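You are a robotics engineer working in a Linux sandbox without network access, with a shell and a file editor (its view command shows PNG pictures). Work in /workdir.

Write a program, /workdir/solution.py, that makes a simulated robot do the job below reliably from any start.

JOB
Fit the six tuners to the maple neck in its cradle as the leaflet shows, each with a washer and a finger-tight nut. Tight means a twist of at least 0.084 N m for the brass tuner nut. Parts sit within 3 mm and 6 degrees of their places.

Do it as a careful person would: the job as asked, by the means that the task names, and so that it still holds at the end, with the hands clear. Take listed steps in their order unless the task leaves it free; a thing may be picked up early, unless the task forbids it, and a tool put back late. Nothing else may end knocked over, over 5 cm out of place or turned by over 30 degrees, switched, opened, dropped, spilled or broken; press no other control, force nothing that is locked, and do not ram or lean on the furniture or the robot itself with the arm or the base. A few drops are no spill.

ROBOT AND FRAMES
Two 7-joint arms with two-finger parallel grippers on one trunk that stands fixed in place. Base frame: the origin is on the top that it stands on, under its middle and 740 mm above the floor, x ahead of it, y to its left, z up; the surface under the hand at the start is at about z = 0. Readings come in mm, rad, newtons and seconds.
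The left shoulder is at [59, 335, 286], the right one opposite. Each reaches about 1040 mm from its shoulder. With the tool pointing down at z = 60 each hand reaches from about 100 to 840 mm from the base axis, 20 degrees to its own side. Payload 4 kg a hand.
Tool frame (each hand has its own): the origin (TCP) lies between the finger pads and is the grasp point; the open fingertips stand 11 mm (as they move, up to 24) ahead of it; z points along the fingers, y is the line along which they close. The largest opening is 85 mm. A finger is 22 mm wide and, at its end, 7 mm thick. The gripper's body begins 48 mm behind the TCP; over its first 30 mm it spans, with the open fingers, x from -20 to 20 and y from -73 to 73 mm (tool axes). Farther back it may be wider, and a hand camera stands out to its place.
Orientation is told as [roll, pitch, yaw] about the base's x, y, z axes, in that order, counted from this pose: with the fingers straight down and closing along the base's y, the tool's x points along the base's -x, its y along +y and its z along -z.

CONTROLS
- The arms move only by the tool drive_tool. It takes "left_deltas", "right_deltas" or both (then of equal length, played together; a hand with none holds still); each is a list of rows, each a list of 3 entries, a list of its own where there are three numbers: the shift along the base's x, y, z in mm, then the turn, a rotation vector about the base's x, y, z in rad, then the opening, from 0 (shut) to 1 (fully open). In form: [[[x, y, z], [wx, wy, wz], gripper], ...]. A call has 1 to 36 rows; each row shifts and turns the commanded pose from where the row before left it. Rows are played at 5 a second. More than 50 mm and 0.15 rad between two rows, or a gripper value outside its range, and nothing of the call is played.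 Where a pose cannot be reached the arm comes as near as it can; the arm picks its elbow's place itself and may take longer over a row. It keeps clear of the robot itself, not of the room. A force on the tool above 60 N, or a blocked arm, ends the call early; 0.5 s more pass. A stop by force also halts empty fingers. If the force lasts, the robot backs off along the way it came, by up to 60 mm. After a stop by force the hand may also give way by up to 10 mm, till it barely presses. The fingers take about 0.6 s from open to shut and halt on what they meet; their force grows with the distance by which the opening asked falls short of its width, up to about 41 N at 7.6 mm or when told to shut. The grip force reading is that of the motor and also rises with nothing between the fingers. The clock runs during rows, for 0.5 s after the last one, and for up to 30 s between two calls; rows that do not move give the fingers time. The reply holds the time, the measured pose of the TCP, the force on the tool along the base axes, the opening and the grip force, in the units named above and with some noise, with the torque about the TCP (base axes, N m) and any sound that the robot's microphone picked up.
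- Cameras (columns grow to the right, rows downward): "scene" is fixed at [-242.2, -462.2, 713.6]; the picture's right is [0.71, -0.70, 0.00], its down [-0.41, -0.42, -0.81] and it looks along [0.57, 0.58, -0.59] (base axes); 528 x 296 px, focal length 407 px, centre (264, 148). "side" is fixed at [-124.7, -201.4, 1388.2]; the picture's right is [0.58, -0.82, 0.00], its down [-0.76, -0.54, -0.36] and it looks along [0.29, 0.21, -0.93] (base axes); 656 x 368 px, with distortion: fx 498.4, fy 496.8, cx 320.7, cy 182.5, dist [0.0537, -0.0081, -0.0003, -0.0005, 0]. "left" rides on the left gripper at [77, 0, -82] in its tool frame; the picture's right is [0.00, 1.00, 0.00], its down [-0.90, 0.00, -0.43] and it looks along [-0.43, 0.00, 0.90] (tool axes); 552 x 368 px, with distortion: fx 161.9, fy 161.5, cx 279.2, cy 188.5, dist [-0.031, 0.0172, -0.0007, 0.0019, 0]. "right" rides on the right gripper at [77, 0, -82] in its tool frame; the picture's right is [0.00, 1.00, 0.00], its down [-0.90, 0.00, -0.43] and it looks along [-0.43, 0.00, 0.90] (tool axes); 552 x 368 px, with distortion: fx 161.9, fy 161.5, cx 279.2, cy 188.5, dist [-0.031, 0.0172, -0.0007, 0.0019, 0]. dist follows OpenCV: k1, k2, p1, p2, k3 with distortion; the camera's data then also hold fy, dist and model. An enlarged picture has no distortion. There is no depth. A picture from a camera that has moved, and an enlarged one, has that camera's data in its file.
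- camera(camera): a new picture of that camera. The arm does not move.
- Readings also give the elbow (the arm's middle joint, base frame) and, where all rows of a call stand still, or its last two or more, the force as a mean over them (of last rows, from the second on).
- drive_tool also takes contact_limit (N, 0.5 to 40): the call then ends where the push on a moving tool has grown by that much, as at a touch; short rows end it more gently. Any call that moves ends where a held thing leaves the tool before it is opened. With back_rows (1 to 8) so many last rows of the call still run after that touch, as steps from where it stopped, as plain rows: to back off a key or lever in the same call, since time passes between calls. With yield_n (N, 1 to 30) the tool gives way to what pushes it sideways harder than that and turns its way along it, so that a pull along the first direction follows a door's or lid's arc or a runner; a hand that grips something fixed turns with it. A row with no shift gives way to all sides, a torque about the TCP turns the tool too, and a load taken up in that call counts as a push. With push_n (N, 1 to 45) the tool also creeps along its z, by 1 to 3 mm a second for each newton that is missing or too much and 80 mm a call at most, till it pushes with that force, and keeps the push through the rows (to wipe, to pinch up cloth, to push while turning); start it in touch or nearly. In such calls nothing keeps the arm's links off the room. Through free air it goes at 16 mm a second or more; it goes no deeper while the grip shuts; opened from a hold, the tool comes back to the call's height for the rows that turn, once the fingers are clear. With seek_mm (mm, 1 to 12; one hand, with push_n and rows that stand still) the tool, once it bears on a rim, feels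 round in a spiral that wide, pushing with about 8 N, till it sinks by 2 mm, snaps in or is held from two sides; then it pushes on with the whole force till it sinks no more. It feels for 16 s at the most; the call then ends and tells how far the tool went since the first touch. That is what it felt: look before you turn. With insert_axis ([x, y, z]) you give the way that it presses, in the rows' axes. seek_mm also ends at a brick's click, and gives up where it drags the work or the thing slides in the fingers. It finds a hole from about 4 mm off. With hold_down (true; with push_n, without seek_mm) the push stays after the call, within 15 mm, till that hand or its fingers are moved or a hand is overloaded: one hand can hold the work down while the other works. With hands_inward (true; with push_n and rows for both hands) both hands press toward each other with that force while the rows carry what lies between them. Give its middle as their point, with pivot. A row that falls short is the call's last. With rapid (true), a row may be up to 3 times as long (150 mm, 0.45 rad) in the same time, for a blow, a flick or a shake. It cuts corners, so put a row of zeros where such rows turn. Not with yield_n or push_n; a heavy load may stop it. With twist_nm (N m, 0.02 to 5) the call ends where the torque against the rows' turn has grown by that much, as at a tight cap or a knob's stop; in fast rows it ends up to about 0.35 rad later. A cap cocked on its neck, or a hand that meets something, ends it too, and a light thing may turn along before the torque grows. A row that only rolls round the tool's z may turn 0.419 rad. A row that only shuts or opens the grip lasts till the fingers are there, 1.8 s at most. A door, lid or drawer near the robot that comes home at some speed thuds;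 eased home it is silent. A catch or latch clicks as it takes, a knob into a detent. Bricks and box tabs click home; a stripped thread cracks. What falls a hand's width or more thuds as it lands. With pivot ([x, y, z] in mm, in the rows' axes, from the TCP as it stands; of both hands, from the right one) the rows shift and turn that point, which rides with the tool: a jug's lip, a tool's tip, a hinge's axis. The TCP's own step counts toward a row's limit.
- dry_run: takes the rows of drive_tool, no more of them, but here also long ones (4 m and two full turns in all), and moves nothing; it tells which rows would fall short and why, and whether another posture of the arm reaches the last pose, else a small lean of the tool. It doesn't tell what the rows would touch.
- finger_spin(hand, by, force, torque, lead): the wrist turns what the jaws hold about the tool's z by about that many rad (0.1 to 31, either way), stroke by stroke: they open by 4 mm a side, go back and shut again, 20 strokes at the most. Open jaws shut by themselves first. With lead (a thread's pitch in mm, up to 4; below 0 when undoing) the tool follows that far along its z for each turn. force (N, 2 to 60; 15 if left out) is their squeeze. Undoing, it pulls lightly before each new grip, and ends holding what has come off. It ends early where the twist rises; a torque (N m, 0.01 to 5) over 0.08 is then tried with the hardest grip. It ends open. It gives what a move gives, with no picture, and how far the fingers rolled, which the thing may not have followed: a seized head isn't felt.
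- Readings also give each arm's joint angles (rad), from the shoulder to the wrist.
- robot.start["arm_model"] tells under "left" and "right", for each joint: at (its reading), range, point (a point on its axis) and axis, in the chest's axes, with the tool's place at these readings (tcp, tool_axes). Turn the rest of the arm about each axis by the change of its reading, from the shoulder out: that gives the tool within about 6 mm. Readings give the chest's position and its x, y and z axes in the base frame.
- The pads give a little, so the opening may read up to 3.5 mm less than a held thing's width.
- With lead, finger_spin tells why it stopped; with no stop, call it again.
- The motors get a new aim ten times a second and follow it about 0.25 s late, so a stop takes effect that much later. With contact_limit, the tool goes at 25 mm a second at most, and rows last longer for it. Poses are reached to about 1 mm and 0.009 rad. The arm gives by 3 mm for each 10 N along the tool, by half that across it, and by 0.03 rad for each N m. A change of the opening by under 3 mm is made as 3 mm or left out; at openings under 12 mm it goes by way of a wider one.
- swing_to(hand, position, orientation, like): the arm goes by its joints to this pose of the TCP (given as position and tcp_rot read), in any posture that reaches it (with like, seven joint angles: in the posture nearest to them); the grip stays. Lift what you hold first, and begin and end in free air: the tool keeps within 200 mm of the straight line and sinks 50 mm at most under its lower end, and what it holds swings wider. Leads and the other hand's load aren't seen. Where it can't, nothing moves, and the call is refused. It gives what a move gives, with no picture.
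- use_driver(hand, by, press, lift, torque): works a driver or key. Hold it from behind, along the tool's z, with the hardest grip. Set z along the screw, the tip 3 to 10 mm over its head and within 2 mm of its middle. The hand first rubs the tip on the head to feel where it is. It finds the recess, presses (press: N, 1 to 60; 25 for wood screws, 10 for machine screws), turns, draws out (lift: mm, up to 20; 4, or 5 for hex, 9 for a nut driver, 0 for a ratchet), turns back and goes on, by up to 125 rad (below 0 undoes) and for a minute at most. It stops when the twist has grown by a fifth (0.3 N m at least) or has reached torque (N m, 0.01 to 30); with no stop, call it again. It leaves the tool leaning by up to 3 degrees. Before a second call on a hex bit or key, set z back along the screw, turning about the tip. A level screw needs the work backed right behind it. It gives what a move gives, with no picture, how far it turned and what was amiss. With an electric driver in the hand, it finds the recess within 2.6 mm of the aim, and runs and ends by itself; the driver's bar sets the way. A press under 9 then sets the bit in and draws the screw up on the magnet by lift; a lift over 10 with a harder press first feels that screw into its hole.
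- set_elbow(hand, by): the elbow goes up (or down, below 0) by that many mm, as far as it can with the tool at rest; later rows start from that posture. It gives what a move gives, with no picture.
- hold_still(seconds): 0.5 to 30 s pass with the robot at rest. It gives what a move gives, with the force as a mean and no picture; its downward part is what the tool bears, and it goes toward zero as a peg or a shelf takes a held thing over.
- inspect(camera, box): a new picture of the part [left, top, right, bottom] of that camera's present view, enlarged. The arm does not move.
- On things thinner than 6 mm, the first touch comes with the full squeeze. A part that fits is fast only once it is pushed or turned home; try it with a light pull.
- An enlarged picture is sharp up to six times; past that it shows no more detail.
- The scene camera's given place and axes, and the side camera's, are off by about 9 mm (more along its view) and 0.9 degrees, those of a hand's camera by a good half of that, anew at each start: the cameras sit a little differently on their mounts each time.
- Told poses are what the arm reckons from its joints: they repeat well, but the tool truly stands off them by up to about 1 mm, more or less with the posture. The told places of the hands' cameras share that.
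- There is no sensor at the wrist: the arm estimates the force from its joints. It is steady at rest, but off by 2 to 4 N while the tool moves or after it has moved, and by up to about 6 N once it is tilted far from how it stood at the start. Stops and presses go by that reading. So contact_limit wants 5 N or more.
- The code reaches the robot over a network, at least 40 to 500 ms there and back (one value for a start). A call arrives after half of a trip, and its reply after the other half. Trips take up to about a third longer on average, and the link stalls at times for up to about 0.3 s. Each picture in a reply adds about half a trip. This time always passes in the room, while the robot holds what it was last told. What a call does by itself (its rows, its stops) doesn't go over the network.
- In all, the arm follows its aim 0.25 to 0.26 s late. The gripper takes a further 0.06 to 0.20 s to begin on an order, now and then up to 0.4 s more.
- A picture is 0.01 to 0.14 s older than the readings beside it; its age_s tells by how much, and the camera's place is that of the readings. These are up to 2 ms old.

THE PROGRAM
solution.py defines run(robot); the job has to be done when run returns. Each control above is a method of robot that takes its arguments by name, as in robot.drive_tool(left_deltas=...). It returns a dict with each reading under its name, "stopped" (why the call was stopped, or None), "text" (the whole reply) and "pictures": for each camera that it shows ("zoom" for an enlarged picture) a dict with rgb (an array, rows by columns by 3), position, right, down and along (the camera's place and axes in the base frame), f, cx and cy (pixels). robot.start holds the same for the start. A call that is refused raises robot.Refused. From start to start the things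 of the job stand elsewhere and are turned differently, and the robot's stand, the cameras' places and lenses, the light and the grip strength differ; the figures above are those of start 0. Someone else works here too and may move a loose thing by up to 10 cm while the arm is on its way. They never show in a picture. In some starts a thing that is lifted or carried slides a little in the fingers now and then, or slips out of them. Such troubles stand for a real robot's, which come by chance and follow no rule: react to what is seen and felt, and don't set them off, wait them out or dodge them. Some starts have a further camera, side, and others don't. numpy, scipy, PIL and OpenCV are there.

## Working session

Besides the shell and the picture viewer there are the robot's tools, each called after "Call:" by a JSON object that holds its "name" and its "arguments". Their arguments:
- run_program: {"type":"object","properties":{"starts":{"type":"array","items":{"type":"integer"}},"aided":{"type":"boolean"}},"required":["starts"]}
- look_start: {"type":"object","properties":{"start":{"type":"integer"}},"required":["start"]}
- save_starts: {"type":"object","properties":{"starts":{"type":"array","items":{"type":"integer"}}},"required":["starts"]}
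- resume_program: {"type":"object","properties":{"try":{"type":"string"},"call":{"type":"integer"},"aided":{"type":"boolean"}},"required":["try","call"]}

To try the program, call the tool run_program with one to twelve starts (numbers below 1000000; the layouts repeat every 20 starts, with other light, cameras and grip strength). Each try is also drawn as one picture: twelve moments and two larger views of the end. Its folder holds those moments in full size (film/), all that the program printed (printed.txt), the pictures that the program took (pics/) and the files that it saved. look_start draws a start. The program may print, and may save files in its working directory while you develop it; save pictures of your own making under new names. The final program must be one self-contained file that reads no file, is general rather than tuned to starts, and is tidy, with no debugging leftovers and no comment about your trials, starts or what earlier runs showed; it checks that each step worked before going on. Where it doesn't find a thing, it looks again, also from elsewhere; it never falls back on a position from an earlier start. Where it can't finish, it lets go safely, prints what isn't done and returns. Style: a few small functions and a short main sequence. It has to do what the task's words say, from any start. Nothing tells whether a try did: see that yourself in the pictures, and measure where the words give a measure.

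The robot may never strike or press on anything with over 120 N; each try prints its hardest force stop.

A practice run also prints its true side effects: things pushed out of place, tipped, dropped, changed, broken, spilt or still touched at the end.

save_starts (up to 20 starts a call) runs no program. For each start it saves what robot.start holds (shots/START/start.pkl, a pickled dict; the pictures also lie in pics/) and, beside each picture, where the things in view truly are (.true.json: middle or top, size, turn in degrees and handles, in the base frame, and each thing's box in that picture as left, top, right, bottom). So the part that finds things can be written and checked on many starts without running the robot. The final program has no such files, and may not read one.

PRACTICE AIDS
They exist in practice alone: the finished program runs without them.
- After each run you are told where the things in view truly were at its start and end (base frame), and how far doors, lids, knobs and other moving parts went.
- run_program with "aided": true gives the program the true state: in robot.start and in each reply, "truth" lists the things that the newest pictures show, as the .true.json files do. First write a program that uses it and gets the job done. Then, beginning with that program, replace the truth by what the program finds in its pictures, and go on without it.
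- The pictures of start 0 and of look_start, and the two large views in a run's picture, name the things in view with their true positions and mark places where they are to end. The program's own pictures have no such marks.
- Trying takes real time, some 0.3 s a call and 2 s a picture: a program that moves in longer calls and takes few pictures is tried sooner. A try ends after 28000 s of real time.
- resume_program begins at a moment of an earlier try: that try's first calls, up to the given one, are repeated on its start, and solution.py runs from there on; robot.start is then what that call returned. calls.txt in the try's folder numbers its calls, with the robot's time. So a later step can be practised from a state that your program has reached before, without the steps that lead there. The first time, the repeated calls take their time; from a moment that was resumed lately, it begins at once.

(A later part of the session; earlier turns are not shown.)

View /workdir/view/a.png

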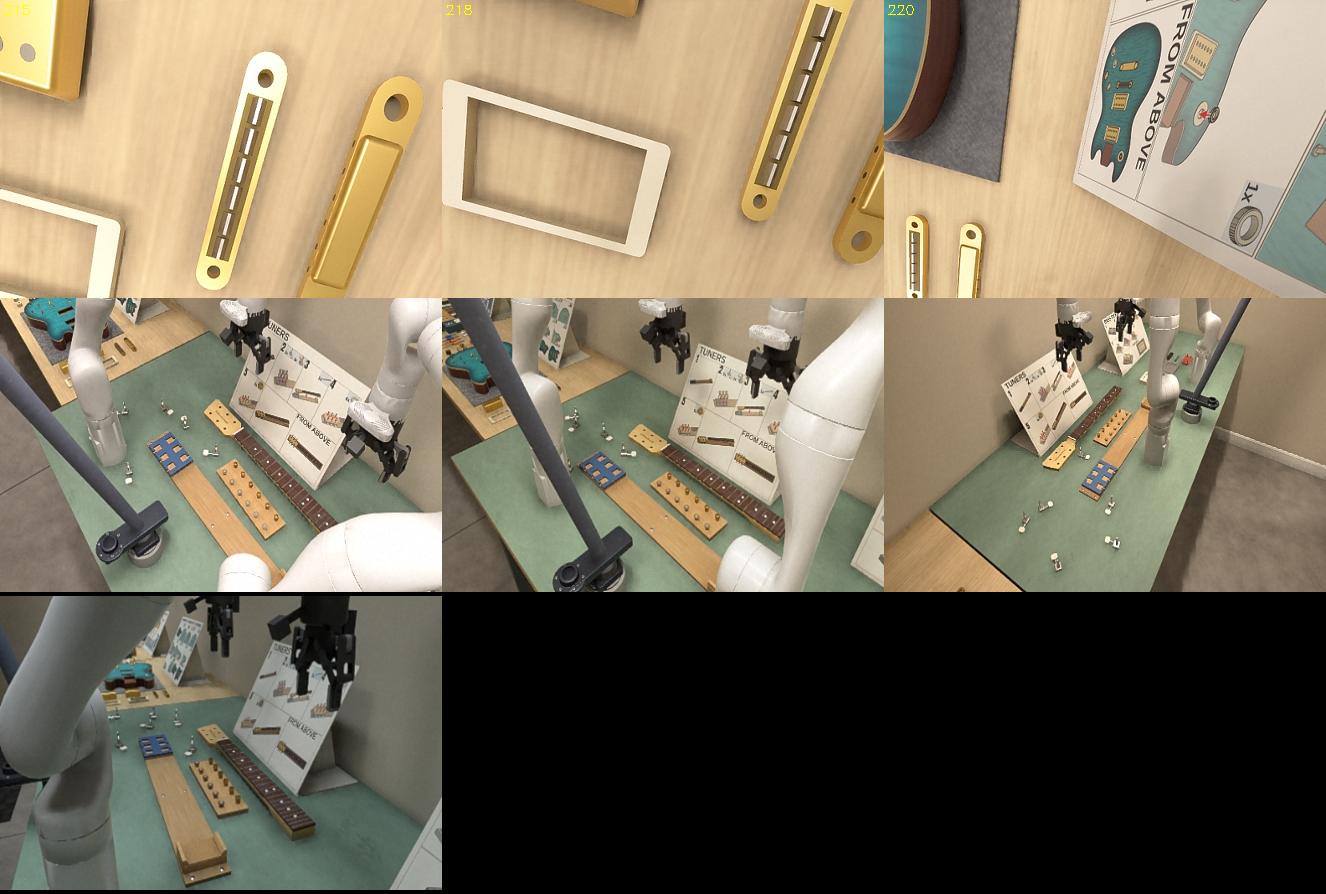

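```bash
cd /workdir; ls; ls src dev; wc -l src/*; cat src/a_head.py src/b_shapes.py
```

```text
dev
pics
runs
shots
solution.py
src
src_028
start0
view
dev:
build.py
calls.py
core.py
e1.py
e10.py
e11.py
e2.py
e3.py
e4.py
e5.py
e6.py
e7.py
e8.py
e9.py
fing.py
fitlib.py
geo.py
hooks.py
logview.py
m1.py
m2.py
mont.py
nestfit.pkl
nestfit.py
scores.py
short.sh
show.py
sub.py
t1.py
t10.py
t11.py
t12.py
t13.py
t14.py
t15.py
t16.py
t17.py
t18.py
t19.py
t2.py
t20.py
t21.py
t3.py
t4.py
t5.py
t6.py
t7.py
t8.py
t9.py
xlib.py

src:
a_head.py
b_shapes.py
c_vision.py
d_arm.py
e_bench.py
f_find.py
g_tuners.py
h_neck.py
i_rings.py
j_main.py
   57 src/a_head.py
  160 src/b_shapes.py
  123 src/c_vision.py
  235 src/d_arm.py
  150 src/e_bench.py
  119 src/f_find.py
  207 src/g_tuners.py
  149 src/h_neck.py
  260 src/i_rings.py
   26 src/j_main.py
 1486 total
"""Fits six tuners to a guitar neck: tuners into the nest, neck over the posts, washers, nuts.

Lengths are in mm, angles in rad, and poses are 4 x 4 matrices in the base frame. Things are found
by laying the edges of their shapes over the pictures of the hand cameras.
"""
import itertools
from collections import namedtuple
from contextlib import suppress

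import cv2
import numpy as np
from numpy.linalg import inv, norm
from scipy import fft, ndimage
from scipy.spatial.transform import Rotation

DEG = np.pi / 180
UP = np.array([0., 0., 1.])


class Trouble(Exception):
    """A step did not work out."""


# ---------------------------------------------------------------- poses

def pose(x=0., y=0., z=0., yaw=0., pitch=0., roll=0.):
    matrix = np.eye(4)
    matrix[:3, :3] = Rotation.from_euler('xyz', [roll, pitch, yaw]).as_matrix()
    matrix[:3, 3] = x, y, z
    return matrix


def place(frame, points):
    return np.asarray(points, float) @ frame[:3, :3].T + frame[:3, 3]


def moved(frame, by):
    return pose(*by) @ frame


def yaw_of(frame):
    return np.arctan2(-frame[0, 1], frame[1, 1])


def turn_between(a, b):
    return Rotation.from_matrix(b[:3, :3] @ a[:3, :3].T).as_rotvec()


def lean(frame):
    """The angle between a pose's z axis and the vertical."""
    return np.arccos(np.clip(frame[2, 2], -1, 1))


def apart(a, b):
    """Distance between two poses, seen from above."""
    return norm(a[:2, 3] - b[:2, 3])


# ---------------------------------------------------------------- shapes
# A shape takes the eye's place in its own frame and gives its edges: pairs of close points.

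def line(*corners, step=2.5):
    edges = []
    for a, b in zip(np.array(corners[:-1], float), np.array(corners[1:], float)):
        count = max(1, round(norm(b - a) / step))
        at = a + np.outer((np.arange(count) + 1) / (count + 1), b - a)
        edges.append(np.stack([at, at + .1 * (b - a) / norm(b - a)], 1))
    return np.concatenate(edges)


def flat(corners, z, step=2.5):
    return line(*[(x, y, z) for x, y in corners], step=step)


def ring(x, y, z, radius, count=16, stretch=1., squareness=2.):
    angle = (np.arange(count)[:, None] + [.5, .51]) * 2 * np.pi / count
    cos, sin = np.cos(angle), np.sin(angle)
    radius = radius / (abs(cos) ** squareness + abs(sin) ** squareness) ** (1 / squareness)
    return np.stack([x + radius * cos, y + stretch * radius * sin, z + 0 * angle], -1)


def rod(a, b, radius, eye):
    side = np.cross(np.subtract(b, a), eye - a)
    side *= radius / norm(side)
    return np.concatenate([line(a + side, b + side), line(a - side, b - side)])


def slab(x, y, low, high, radius, bevel=0., stretch=1., squareness=2.):
    """Points on a rounded, upright solid."""
    layers = (low, radius - bevel), (low + bevel, radius), (high - bevel, radius), (high, radius - bevel)
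    return np.concatenate([ring(x, y, z, size, 48, stretch, squareness)[:, 0] for z, size in layers])


def silhouette(points, eye, step=2.5):
    """The outline of a convex solid."""
    ahead = points.mean(0) - eye
    seen = (points - eye) @ np.linalg.svd(ahead[None])[2][1:].T / ((points - eye) @ ahead)[:, None]
    hull = cv2.convexHull(np.float32(1e5 * seen), returnPoints=False).ravel()
    corners = points[np.r_[hull, hull[0]]]
    run = np.r_[0, np.cumsum(norm(np.diff(corners, axis=0), axis=1))]
    at = np.arange(step / 2, run[-1], step)[:, None] + [0, .1]
    return np.stack([np.interp(at, run, column) for column in corners.T], -1)


def both_sides(edges, axis):
    return np.concatenate([edges, edges * np.where(np.arange(3) == axis, -1, 1)])


def finger_shape(eye):
    """The open fingers and the palm, in the tool frame."""
    side = [(10.93, y, z) for y, z in ((44.3, 0), (44.3, -27.03), (49.54, -27.03), (49.54, 7.23), (44.3, 7.23))]
    return both_sides(np.concatenate([
        line(*side[:2], step=4), line(*side[1:3], step=1.3), line(*side[2:4], step=3), line(*side[3:], step=1.7),
        line((7.6, 55.77, -16), (7.6, 55.77, -26)),
        line((-10.93, 42.85, 4), (-10.93, 42.85, -26), step=3),
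        line((6, 42.85, 10.4), (-6, 42.85, 10.4), step=3),
        line((10.15, 8, -49.17), (10.15, 14.5, -49.17), step=1.1)]), 1)


def nest_shape(eye):
    """The top of the blue nest; the origin is at its middle."""
    corners = [(0, -67.5), (43, -67.5)]
    for y in (-42, 0, 42):
        corners += [(43, y - 7.9), (35.5, y - 7.9), (35.5, y - 11), (12.5, y - 11), (12.5, y + 11),
                    (35.5, y + 11), (35.5, y - 1.1), (43, y - 1.1)]
    return both_sides(flat(corners + [(43, 69.5), (0, 69.5)], 0, 5), 0)


TREBLE, BASS = 1, -1  # the side of the post that the shaft lies on
SEATS = {(side, row): pose(-22 * side, 1.5 + 42 * row, -6, np.pi * (side == TREBLE))
         for side in (TREBLE, BASS) for row in (-1, 0, 1)}  # the tuners' poses in the nest
KEY = slab(35.2, 6, 3.1, 7.9, 8.83, .8, 1.205, 3.1)
HOUSING = slab(2, 1.5, 0, 11, 10.8, 1.3, .972, 20)
LID = flat([(12.2, -8.9), (12.2, 11.9), (-7.4, 11.9), (-7.4, -8.9), (12.2, -8.9)], 11, 3.5)
KNOB = slab(0, 0, 42.6, 44.7, 3, 1)
MIDDLE = 16, 0, 15


def tuner_body(side):
    """Key, shaft and housing; the origin is under the post and x points to the key."""
    def shape(eye):
        eye = eye * [1, side, 1]
        return np.concatenate([silhouette(KEY, eye), silhouette(HOUSING, eye, 6), LID,
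                               rod((15, 6, 5.6), (26, 6, 5.6), 2.25, eye)]) * [1, side, 1]
    return shape


def post_shape(eye):
    return np.concatenate([silhouette(KNOB, eye, 1.7), ring(0, 0, 44.7, 2, 8), rod((0, 0, 26), (0, 0, 33), 4, eye)])


def tuner_shape(side):
    def shape(eye):
        return np.concatenate([tuner_body(side)(eye), post_shape(eye), rod((0, 0, 13), (0, 0, 21), 4.5, eye)])
    return shape


def fallen_shape(side, face):
    """The key, the glints on the rods, and the side of the housing at y = face, if that is up."""
    def shape(eye):
        eye = eye * [1, side, 1]
        edges = [silhouette(KEY, eye, 3), rod((0, 0, 13), (0, 0, 22), 1.9, eye),
                 rod((0, 0, 23), (0, 0, 33), 3.7, eye), rod((0, 0, 34), (0, 0, 43), 1.7, eye)]
        if face:
            edges += [rod((14, 6, 5.6), (26, 6, 5.6), 1.3, eye),
                      line(*[(x, face, z) for x, z in ((-7.8, .8), (12, .8), (12, 10.2), (-7.8, 10.2), (-7.8, .8))])]
        else:
            edges += [line((13, -4, .8), (13, -8.5, .8), (13, -8.5, 10.2), (13, 11.5, 10.2), step=2)]
        return np.concatenate(edges) * [1, side, 1]
    return shape


def resting(side, pitch, roll, twist):
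    """The pose of a tuner that has come to rest at these angles, in degrees, with its middle over the origin."""
    frame = pose(pitch=pitch * DEG, roll=side * roll * DEG) @ pose(yaw=side * twist * DEG)
    lowest = place(frame, np.concatenate([KEY, HOUSING, KNOB]) * [1, side, 1])[:, 2].min()
    return moved(frame, -np.r_[place(frame, MIDDLE)[:2], lowest])


HOLES = [(x, y) for y in (-42, 0, 42) for x in (-22, 22)]


def head_shape(eye):
    """The face of the headstock; the origin is amid the holes and y points to the tip."""
    outline = flat([(28, -68), (37, -59), (36.7, 2), (39, 73), (29, 81), (-12, 71), (-39, 61),
                    (-36.7, 2), (-37, -59), (-28, -68)], 0, 8)
    return np.concatenate([outline] + [ring(x, y, 0, 5.1, 12) for x, y in HOLES])


def posts_shape(eye):
    """The headstock with the posts through it."""
    feet = [np.array([x, y, -25.]) for x, y in HOLES]
    return np.concatenate([head_shape(eye)[:-6 * 12]] + [post_shape(eye - foot) + foot for foot in feet])


def neck_shape(eye):
    sides = both_sides(line((21.5, -92, 14), (27.5, -537, 14), step=10), 0)
    dots = [ring(0, y, 14, 3, 8) for y in (-175.5, -234.5, -287, -334)]
    return np.concatenate([head_shape(eye), sides] + dots)


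WASHER = slab(0, 0, -1.6, 0, 8)  # the origin is on the top face, as for the nut
NUT = np.array([(7.5 * np.cos(a), 7.5 * np.sin(a), z) for z in (0, -6) for a in np.arange(7) * 60 * DEG])


def washer_shape(eye):
    return np.concatenate([silhouette(WASHER, eye, 1.8), ring(0, 0, 0, 4.35)])


def nut_shape(eye):
    return np.concatenate([silhouette(NUT, eye, 2.5), line(*NUT[:7]), ring(0, 0, 0, 4.35)])


def rack_shape(eye):
    """The six washers and six nuts on their pegs; the origin is amid them."""
    pegs = itertools.product(((-21, 0, 8), (21, 4.4, 6.9)), range(-100, 101, 40))
    return np.concatenate([ring(x, y, z, radius, 10) for (x, z, rim), y in pegs for radius in (rim, 4.35)])
```

```bash
cd /workdir; cat src/d_arm.py
```

```text
# ---------------------------------------------------------------- the arms

FULL = 85.      # widest opening
WRIST = 310.    # the wrist joint lies this far behind the TCP
CRUISE = 112.   # a TCP this high clears everything on the mat
FLIP = pose(pitch=np.pi)
HEADINGS = np.arange(24) * 15 * DEG
HULL = np.array([  # balls round the hand: x, y, z, radius
    (0, 30, -45, 22), (0, -30, -45, 22), (0, 0, -90, 45), (84, 0, -92, 32),
    (35, 0, -165, 55), (0, 0, -230, 50), (0, 0, -300, 55)], float)


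def fingertips(width):
    """How far the fingertips lie ahead of the TCP."""
    return np.sqrt(56.5 ** 2 - (width / 2 - 5.5) ** 2) - 32.5


def tool(tip, heading, tilt=0., width=11.):
    """The pose with the fingertips at tip. The camera looks along heading; tilt leans the wrist that way."""
    return pose(*tip, heading, tilt) @ FLIP @ pose(z=-fingertips(width))


def tilt_of(frame):
    upright = pose(yaw=-yaw_of(frame)) @ frame
    return np.arctan2(-upright[0, 2], -upright[2, 2])


def straight(a, b, stride=40.):
    shift, turn = b[:3, 3] - a[:3, 3], turn_between(a, b)
    count = int(max(norm(shift) / stride, norm(turn) / .13)) + 1
    path = []
    for share in np.arange(1, count + 1) / count:
        path.append(moved(a, share * shift))
        path[-1][:3, :3] = Rotation.from_rotvec(share * turn).as_matrix() @ a[:3, :3]
    return path


def hide_hand(view, hand, width):
    gap, tip = width / 2, fingertips(width)
    for side in (-1, 1):
        view.hide(hand, (-11.5, 11.5), (side * gap, side * (gap + 7.5)), (tip - 3, tip - 38))
        view.hide(hand, (-9, 9), (side * (gap + 1), side * (gap + 14)), (tip - 11, tip - 45))
        view.hide(hand, (-14, 14), (side * (gap + 1), side * 70), (tip - 42, -70))
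    view.hide(hand, (-20, 20), (-70, 70), (-48, -70))


class Arm:
    """One arm with its gripper and its camera."""

    def __init__(self, bench, side):
        self.bench, self.side, start = bench, side, bench.robot.start
        self.model, self.lens = start['arm_model'][side], start['pictures'][side]
        self.joints = np.add(start['chest position'], self.model['point'])
        self.shoulder = np.r_[self.joints[0, :2], self.joints[1, 2]]
        self.mount = inv(self.pose) @ camera_pose(self.lens)
        self.home, self.aim, self.opening = self.pose, self.pose, FULL
        self.outward = np.sign(self.shoulder[1])

    def reading(self, name):
        return self.bench.readings[f'{self.side}_{name}']

    @property
    def pose(self):
        return pose(*self.reading('position'), *self.reading('tcp_rot')[::-1]) @ FLIP

    @property
    def width(self):
        return self.reading('gripper_width')

    def rows(self, path):
        return [[list(b[:3, 3] - a[:3, 3]), list(turn_between(a, b)), self.opening / FULL]
                for a, b in zip([self.aim] + path, path)]

    def polar(self, frame):
        """The wrist's distance and bearing from the foot, the height, the heading off that bearing, the tilt."""
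        x, y, _ = place(frame, (0, 0, -WRIST)) - self.shoulder
        bearing = np.arctan2(y, x)
        return np.array([np.hypot(x, y), bearing, frame[2, 3],
                         (yaw_of(frame) - bearing) % (2 * np.pi), tilt_of(frame)])

    def unpolar(self, distance, bearing, height, heading, tilt):
        frame = pose(yaw=bearing + heading, pitch=tilt) @ FLIP
        wrist = self.shoulder[:2] + distance * np.array([np.cos(bearing), np.sin(bearing)])
        return moved(frame, (*wrist + WRIST * frame[:2, 2], height))

    def strain(self, frame):
        """By how many mm a pose is out of reach or too near to something; 0 if it is fine."""
        distance, _, _, heading, _ = self.polar(frame)
        reach = norm(place(frame, (0, 0, -WRIST)) - self.shoulder)
        twisted = 100 * (abs(heading - np.pi) - 165 * DEG)
        balls = place(frame, HULL[:, :3])
        gaps = np.minimum(self.bench.gaps(balls), balls[:, 2]) - HULL[:, 3]
        return sum(max(0, over) for over in (252 - reach, reach - 720, 170 - distance, twisted, -gaps.min()))

    def arc(self, a, b, height, bulge):
        """A way from a to b that goes round the arm's foot, at height or above."""
        a, b = (self.polar(moved(end, UP * max(0, height - end[2, 3]))) for end in (a, b))
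        half = min(abs(b[1] - a[1]) / 2, 1.3)
        for count in itertools.count(1):
            path = []
            for share in np.linspace(0, 1, count + 1):
                at = a + share * (b - a)
                chord = at[0] * np.cos(half) / np.cos((2 * share - 1) * half)
                at[0] = max(chord, min(a[0], b[0], 260)) + bulge * np.sin(np.pi * share)
                path.append(self.unpolar(*at))
            if all(norm((v - u)[:3, 3]) < 45 and norm(turn_between(u, v)) < .14 for u, v in zip(path, path[1:])):
                return path

    def way(self, start, goal):
        """A way up, over everything and down to goal."""
        arcs = (self.arc(start, goal, height, bulge) for height in (CRUISE, 200, 280) for bulge in (0, 90))
        arc = min(arcs, key=lambda arc: max(map(self.strain, arc)))
        return straight(start, arc[0]) + arc[1:] + straight(arc[-1], goal)

    def may_reach(self, *stops):
        return not any(self.strain(stop) or self.strain(moved(stop, UP * max(0, CRUISE - stop[2, 3])))
                       for stop in stops)

    def reaches(self, *stops, then=()):
        """Whether the hand can travel to these poses in turn; the robot is asked, too."""
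        if not self.may_reach(*stops):
            return False
        self.bench.use(self)
        ways = [self.way(a, b) for a, b in zip((self.aim, *stops), stops)] + [then]
        path = [step for way in ways for step in way[::-(len(way) * len(ways) // 34 + 1)][::-1]]
        with suppress(Trouble):
            reply = self.bench.call('dry_run', **{f'{self.side}_deltas': self.rows(path)})
            return not any('short' in name for name in reply)
        return False

    def travel(self, goal):
        """Goes up, over everything and down to goal; straight there if that is nearly overhead."""
        if self.miss(moved(goal, UP * (self.aim - goal)[2, 3])) > 6:
            above = moved(goal, UP * max(0, CRUISE - goal[2, 3]))
            self.drive(self.way(self.aim, above))
            if self.wound_up() or self.miss(above) > 6:
                self.unwind()
                self.drive(self.way(self.aim, above))
            if self.miss(above) > 12:
                raise Trouble(f'the {self.side} hand did not get to its place')
        if self.miss(goal) > 1.4:
            self.move(goal)

    def wound_up(self):
        """Whether one of the joints that roll is getting near its end."""
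        return (np.abs(self.reading('joint angles')[:5:2]) > (2.5, 2, 2)).any()

    def pose_at(self, angles):
        """Where the tool is at these joint angles."""
        frame = np.eye(4)
        for point, axis, turn in zip(self.joints, self.model['axis'], angles - self.model['at']):
            spin = pose(*point)
            spin[:3, :3] = Rotation.from_rotvec(np.multiply(axis, turn)).as_matrix()
            frame = frame @ spin @ pose(*-point)
        return frame @ self.home

    def unwind(self):
        """Swings to a plain posture in small steps, well out to the side where there is room for it."""
        bearing = self.outward * 80 * DEG
        print('UNWIND', self.reading('joint angles'))  #D
        self.drive(self.way(self.aim, self.unpolar(480, bearing, 280, np.pi, 0)))
        wound, plain = np.array(self.reading('joint angles')), np.array([-bearing, .4, 0, 1.4, 0, 1.35, 0])
        for angles in np.linspace(wound, plain, int(abs(plain - wound).max() / .8) + 2)[1:]:
            goal = self.pose_at(angles)
            self.bench.readings = self.bench.call(
                'swing_to', hand=self.side, position=list(goal[:3, 3]), like=list(angles),
                orientation=list(Rotation.from_matrix((goal @ FLIP)[:3, :3]).as_euler('xyz')))
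            self.aim = self.pose
            print('   ', self.reading('joint angles'), self.miss(goal))  #D

    def miss(self, goal):
        """How far the hand is off a pose; 0.01 rad count as 1 mm."""
        return max(norm((goal - self.pose)[:3, 3]), 100 * norm(turn_between(self.pose, goal)))

    def move(self, goal, stride=40.):
        self.drive(straight(self.aim, goal, stride))
        self.settle(goal)

    def settle(self, goal):
        """Makes up for a small lag; a large one means that the arm was held up."""
        if self.miss(goal) > 12:
            raise Trouble(f'the {self.side} hand did not get to its place')
        if self.miss(goal) > 1.4:
            self.aim = self.pose
            self.drive(straight(self.aim, goal))

    def drive(self, path, **options):
        return self.bench.drive({self: path}, **options)

    def feel(self, goal, limit=7):
        """Goes slowly to goal, or till it meets something; gives how far short of goal it ends."""
        self.drive(straight(self.aim, goal, 1.4), contact_limit=limit)
        return norm((self.pose - goal)[:3, 3])

    def grip(self, opening):
        self.opening = opening
        self.drive([self.aim])

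    def rise(self, by):
        self.move(moved(self.aim, UP * by))

    def view(self, point, size):
        """An enlarged picture that shows size mm round point."""
        camera, lens = self.pose @ self.mount, self.lens
        ahead = place(inv(camera), point)
        frame = np.array(lens['rgb'].shape[1::-1])
        half = np.clip(lens['f'] * size / 2 / ahead[2] / frame[1], 1 / 12, 1 / 2) * frame
        middle = np.clip(lens['f'] * ahead[:2] / ahead[2] + (lens['cx'], lens['cy']), half, frame - half)
        view = View(self.picture([*middle - half, *middle + half]), camera)
        hide_hand(view, self.pose, self.width)
        return view

    def picture(self, box):
        return self.bench.call('inspect', camera=self.side, box=[int(b) for b in box])['pictures']['zoom']

    def calibrate(self):
        """Finds how the camera truly sits, from the look of the open fingers."""
        x, y = self.lens['cx'], self.lens['cy']
        view = View(self.picture([x - 135, y - 1, x + 135, y + 179]), np.eye(4))
        to_camera = inv(self.mount)

        def shape(eye):
            return place(to_camera, finger_shape(eye))

        starts = [search(view, [(shape, pose(z=z))], pose(z=95), 14)[0] for z in range(-24, 26, 2)]
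        best = max((fit(view, shape, start.pose, np.array([4, 4, 4, .012, .012, .012]), 2)
                    for start in sorted(starts, key=score_of)[-6:]), key=score_of)
        if best.score > .75:
            self.mount = self.mount @ inv(best.pose)
        return best.score > .75

    def park(self, distance=330.):
        self.travel(self.unpolar(distance, self.outward * 65 * DEG, 230, np.pi, 0))
```

```bash
cd /workdir; cat src/e_bench.py src/f_find.py
```

```text
# ---------------------------------------------------------------- the bench

COLUMN = 58.  # radius of the robot's columns, with room to spare
MAST = -40., 0., 900.  # the top of the one that carries its head
# boxes round the things, each in its own frame: lowest corner, highest corner
CRADLE = ((-43, -545, -20), (43, 89, -11.5)), ((-43, -68, -20), (43, 70, 0)), ((-43, -530, -20), (43, -468, 14))
NECK = ((-37, -86, -40), (37, 81, 0)), ((-28, -540, -40), (28, -86, 14))
RACK = [((-37.5, -125, -22), (37.5, 125, -10))] + [
    ((x - 7, y - 7, -22), (x + 7, y + 7, 4.4)) for x in (-21, 21) for y in range(-100, 101, 40)]
TUNER = ((-7, -7, -14), (7, 7, 45)), ((-8, -16, -14), (44, 16, 12))


class Bench:
    """The robot and what it has found out about the things in front of it."""

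    def __init__(self, robot):
        self.robot, self.readings = robot, robot.start
        self.left, self.right = self.arms = Arm(self, 'left'), Arm(self, 'right')
        self.latest = self.left  # the arm that was last put to work
        self.nest = self.neck = self.rack = None
        self.loose, self.seated, self.spares = [], {}, {}
        self.leaflet = 420., np.inf  # where its foot is, and how far it runs to the left

    def call(self, control, **details):
        try:
            return getattr(self.robot, control)(**details)
        except self.robot.Refused as refusal:
            raise Trouble(f'the robot refused a call ({refusal})') from None

    def boxes(self):
        """What stands on the mat, as (pose, lowest corner, highest corner)."""
        boxes = [(frame, *box) for frame, parts in ((self.nest, CRADLE), (self.neck, NECK), (self.rack, RACK))
                 if frame is not None for box in parts]
        tuners = [found.pose for found in self.loose] + list(self.seated.values())
        return boxes + [(tuner, *box) for tuner in tuners for box in TUNER]

    def gaps(self, points, level=-np.inf):
        """The distance from each point to the nearest thing that stands on the bench, higher than level."""
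        x, y, z = np.transpose(points)
        foot, end = self.leaflet
        gaps = [foot + 160 - x, np.hypot(np.maximum(foot + .38 * z - x, 0), np.maximum(y - end, 0))]
        for top in (self.left.shoulder, self.right.shoulder, MAST):
            gaps.append(norm([x - top[0], y - top[1], np.maximum(z - top[2], 0)], axis=0) - COLUMN)
        boxes = [(frame, low, high) for frame, low, high in self.boxes() if frame[2, 3] + high[2] > level]
        if boxes:
            frames, low, high = (np.array(column)[:, None] for column in zip(*boxes))
            within = (points - frames[..., :3, 3]) @ frames[:, 0, :3, :3]
            gaps.extend(norm(within - np.clip(within, low, high), axis=2))
        return np.min(gaps, 0)

    def bare_spots(self, near):
        """Bare places on the left part of the mat, the nearest first."""
        spots = place(self.nest, list(itertools.product(range(-210, 300, 30), range(-90, 301, 30), [-10])))
        spots = spots[(self.gaps(spots) > 50) & (spots[:, 0] > 0)] * [1, 1, 0]
        return sorted(spots, key=lambda spot: norm(spot - near))

    def drive(self, paths, **options):
        """Plays a path for each arm; gives the reason if that was stopped."""
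        for first in range(0, len(next(iter(paths.values()))), 36):
            rows = {f'{arm.side}_deltas': arm.rows(path[first:first + 36]) for arm, path in paths.items()}
            self.readings = self.call('drive_tool', **rows, **options)
            stopped, held_up = self.readings['stopped'], False
            for arm, path in paths.items():
                arm.aim = path[first:first + 36][-1]
                if stopped or arm.miss(arm.aim) > 5:
                    arm.aim, held_up = arm.pose, True
            if stopped and 'left the tool' in stopped:
                raise Trouble('a part slipped out of the fingers')
            if held_up:
                return stopped

    def shift(self, arms, by, stride=40., **options):
        way = straight(pose(), pose(*by), stride)
        return self.drive({arm: [step @ arm.aim for step in way] for arm in arms}, **options)

    def use(self, arm):
        """Takes the other arm out of the way."""
        for other in self.arms:
            if other is not arm and other.outward * other.polar(other.aim)[1] < 60 * DEG:
                other.park()
        self.latest = arm
        return arm


def cheapest(options, cost, works):
    """The cheapest of the options that work, or None."""
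    return next(filter(works, sorted(options, key=cost)), None)


def look(arm, point, height, size, heading=None):
    """Takes a picture of point from about straight above, with the TCP at height."""
    def over(heading, tilt):
        frame = tool((0, 0, 0), heading, tilt)
        frame[2, 3] = height
        eye = (frame @ arm.mount)[:3, 3]
        return moved(frame, (*(point - eye - frame[:3, 2] * (point - eye)[2] / frame[2, 2])[:2], 0))

    def cost(frame):
        turn = abs(arm.polar(frame) - arm.polar(arm.aim))[3] if heading is None else -np.cos(yaw_of(frame) - heading)
        return 7 * abs(tilt_of(frame)) + turn

    frame = cheapest([over(h, t * DEG) for h in HEADINGS for t in (0, -15, 15, -30, 30)], cost, arm.may_reach)
    if frame is None:
        raise Trouble('a place on the mat cannot be looked at')
    arm.bench.use(arm).travel(frame)
    return arm.view(point, size)


def plan(bench, thing, grips, goals, arms=None):
    """The arm, the grip and the goal for taking a thing to one of the goals, or None."""
    def cost(option):
        arm, grip = option
        room = bench.gaps(place(thing @ grip, [(0, -20, 14), (0, 20, 14)])).min()
        return 4 * lean(thing @ grip @ FLIP) + .5 * np.cos(yaw_of(grip)) + max(0, 12 - room) + (arm is bench.right)

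    for arm, grip in sorted(itertools.product(arms or bench.arms, grips), key=cost):
        if arm.may_reach(thing @ grip):
            for goal in itertools.islice((goal for goal in goals if arm.may_reach(goal @ grip)), 2):
                if arm.reaches(thing @ grip, goal @ grip):
                    return arm, grip, goal


def let_go(bench):
    """Sets down what the hands hold, a small part on the bare mat, and raises them."""
    holders = [arm for arm in bench.arms if arm.opening == 0 and arm.width > 2]
    with suppress(Trouble):
        for arm in (arm for arm in holders if arm.width < 30):
            grip = moved(arm.aim, UP * 35 - arm.aim[:3, 3])
            goals = (pose(*spot, yaw) @ grip for spot in bench.bare_spots(arm.aim[:3, 3]) for yaw in HEADINGS[::6])
            arm.travel(moved(next(filter(arm.reaches, goals), arm.aim), UP * 40))
        if holders:
            bench.shift(holders, UP * (15 - min(arm.aim[2, 3] for arm in holders)), 3, contact_limit=8)
    for arm in bench.arms:
        arm.opening = min(max(arm.opening, arm.width + 12), FULL)
    bench.drive({arm: [arm.aim] for arm in bench.arms})
    for arm in bench.arms:
        arm.drive(straight(arm.aim, moved(arm.aim, UP * max(0, CRUISE - arm.aim[2, 3]))))


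def succeeds(step, bench, *details):
    """Tries a step; if there is trouble, it says so and frees the hands."""
    try:
        step(bench, *details)
        return True
    except Trouble as trouble:
        print(f'Setback: {trouble}.')
        print('#', bench.robot.n, bench.readings['t'])  #D
        let_go(bench)
        return False

# ---------------------------------------------------------------- finding things

ON_MAT = np.array([3, 3, 0, .1, 0, 0])  # how far a fit may go from its start
NEARLY = np.array([2, 2, 1, .005, 0, 0])
UPRIGHT = np.array([2, 2, .2, .1, .003, .003])
FREELY = np.array([3, 3, 3, .1, .1, .1])
BODIES = {tuner_body(side): side for side in (TREBLE, BASS)}
TUNERS = {side: tuner_shape(side) for side in (TREBLE, BASS)}
CELLS = [np.array([x, y, 7.]) for x in range(-20, 600, 130) for y in range(-130, 1000, 130)]
CORNERS = list(itertools.product((-70, 70), (-70, 70), [0]))  # of a cell
LOOKS = None, 2., 4.  # the headings from which to look: the handiest, then others


def turned(frame, degrees):
    return [frame @ pose(yaw=angle * DEG) for angle in degrees]


def find(view, shape, guesses, reach=9., spread=NEARLY):
    """The best match for a shape within reach of the guessed poses."""
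    level = pose(*place(guesses[0], shape(view.eye(guesses[0]))[:, 0]).mean(0))
    found = search(view, [(shape, guess) for guess in guesses], level, reach)
    return fit(view, shape, found[0].pose, spread) if found else Sighting(0, guesses[0], shape)


def find_tuners(view, point, reach, count=1):
    """Upright tuners within reach of point."""
    level = pose(*point[:2], 7)
    guesses = [(body, guess @ pose(-18, 0, -7)) for body in BODIES for guess in turned(level, range(0, 360, 6))]
    found = [fit(view, TUNERS[BODIES[match.shape]], match.pose, ON_MAT)
             for match in search(view, guesses, level, reach, count) if match.score > .33]
    return sorted(found, key=score_of, reverse=True)


def sweep(arm, start, heading):
    """Looks the mat over, outward from start; yields each cell with a picture of it."""
    cells = [cell for cell in CELLS if 70 < norm((cell - arm.shoulder)[:2]) < 720]
    while cells:
        first = min(cells, key=lambda cell: norm(cell[:2] - start[:2]))
        near = [cell for cell in cells if norm(cell - first) < 200]
        shown = [first]
        with suppress(Trouble):
            view = look(arm, (first + 2 * np.mean(near, 0)) / 3, 275, 400, heading)
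            shown += [cell for cell in cells if cell is not first and view.shows(view.pixels(pose(*cell), CORNERS)).all()]
            yield from ((cell, view) for cell in shown)
        cells = [cell for cell in cells if not any(cell is other for other in shown)]


def better(old, new, least):
    return new if new.score > (old.score if old else least) else old


def survey(bench):
    """Finds the nest, the neck, the rack and the tuners."""
    nest = neck = rack = None
    for heading in LOOKS:
        for cell, view in sweep(bench.left, np.array([250., 0.]), heading):
            nest = better(nest, find(view, nest_shape, turned(pose(*cell[:2], 20), range(-12, 13, 3)), 95, ON_MAT), .6)
            neck = better(neck, find(view, head_shape, turned(pose(*cell[:2], 14.5), range(-30, 31, 3)), 95, ON_MAT), .7)
            rack = better(rack, find(view, rack_shape, turned(pose(*cell[:2], 21.6), range(-14, 15)), 95, ON_MAT), .6)
            note_tuners(bench, find_tuners(view, cell, 95, 3))
        if nest and neck and rack and len(bench.loose) >= 6:
            bench.nest, bench.neck, bench.rack = nest.pose, neck.pose, rack.pose
            bench.leaflet = neck.pose[0, 3] + 58, nest.pose[1, 3] + 70
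            return
    raise Trouble('the cradle, the neck, the rack or a tuner is not to be seen')


def find_again(bench, name, shape, frame, size):
    """Finds a large thing afresh, from high up and then from right over it."""
    bench.left.opening = FULL
    for heading in LOOKS:
        with suppress(Trouble):
            view = look(bench.left, frame[:3, 3], 275, 480, heading)
            rough = find(view, shape, turned(frame, np.arange(-42, 43, 1.5)), 125, ON_MAT)
            view = look(bench.left, rough.pose[:3, 3], 220, size, heading)
            seen = find(view, shape, turned(rough.pose, (-1, 0, 1)), 50, ON_MAT)
            print('   again %.2f %.2f' % (rough.score, seen.score), six(inv(frame) @ seen.pose))  #D
            if seen.score > .6:
                return seen.pose
    raise Trouble(f'the {name} is not to be seen')


def hunt(bench, near, spot, is_new=bool, size=110):
    """Looks for a lost part, outward from near. spot gives the matches round a point in a picture."""
    arm = bench.left
    arm.opening = FULL
    cells = [np.array([x, y, 0]) + (*near[:2], 10) for x in range(-780, 781, 130) for y in range(-780, 781, 130)]
    cells = [cell for cell in cells if -90 < cell[0] < bench.leaflet[0] + 110 and norm((cell - arm.shoulder)[:2]) < 740]
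    for heading, cell in itertools.product((None, 2.), sorted(cells, key=lambda cell: norm(cell[:2] - near[:2]))):
        with suppress(Trouble):
            for rough in filter(is_new, spot(look(arm, cell, 200, 240, heading), cell, 95, .45)):
                point = middle_of(rough)
                close = list(filter(is_new, spot(look(arm, point, size, size), point, 15, .55)))
                print('   hunt %.2f' % rough.score, six(rough.pose), *['%.2f %s' % (c.score, six(c.pose)) for c in close[:1]])  #D
                if close:
                    return close[0]
    raise Trouble('a part is lost')


def middle_of(sighting):
    return place(sighting.pose, sighting.shape(np.array([50., 60., 200.]))[:, 0].mean(0))


def distinct(sightings, least, distance=25.):
    """The good sightings, best first, and of those in one place only the best."""
    best = []
    for seen in sorted(sightings, key=score_of, reverse=True):
        if seen.score > least and all(norm(middle_of(seen) - middle_of(other)) > distance for other in best):
            best.append(seen)
    return best


def note_tuners(bench, sightings):
    for new in sightings:
        twins = [old for old in bench.loose if apart(old.pose @ pose(18), new.pose @ pose(18)) < 22]
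        if new.score > max([.54] + [old.score for old in twins]):
            bench.loose = [old for old in bench.loose if not any(old is twin for twin in twins)] + [new]
```

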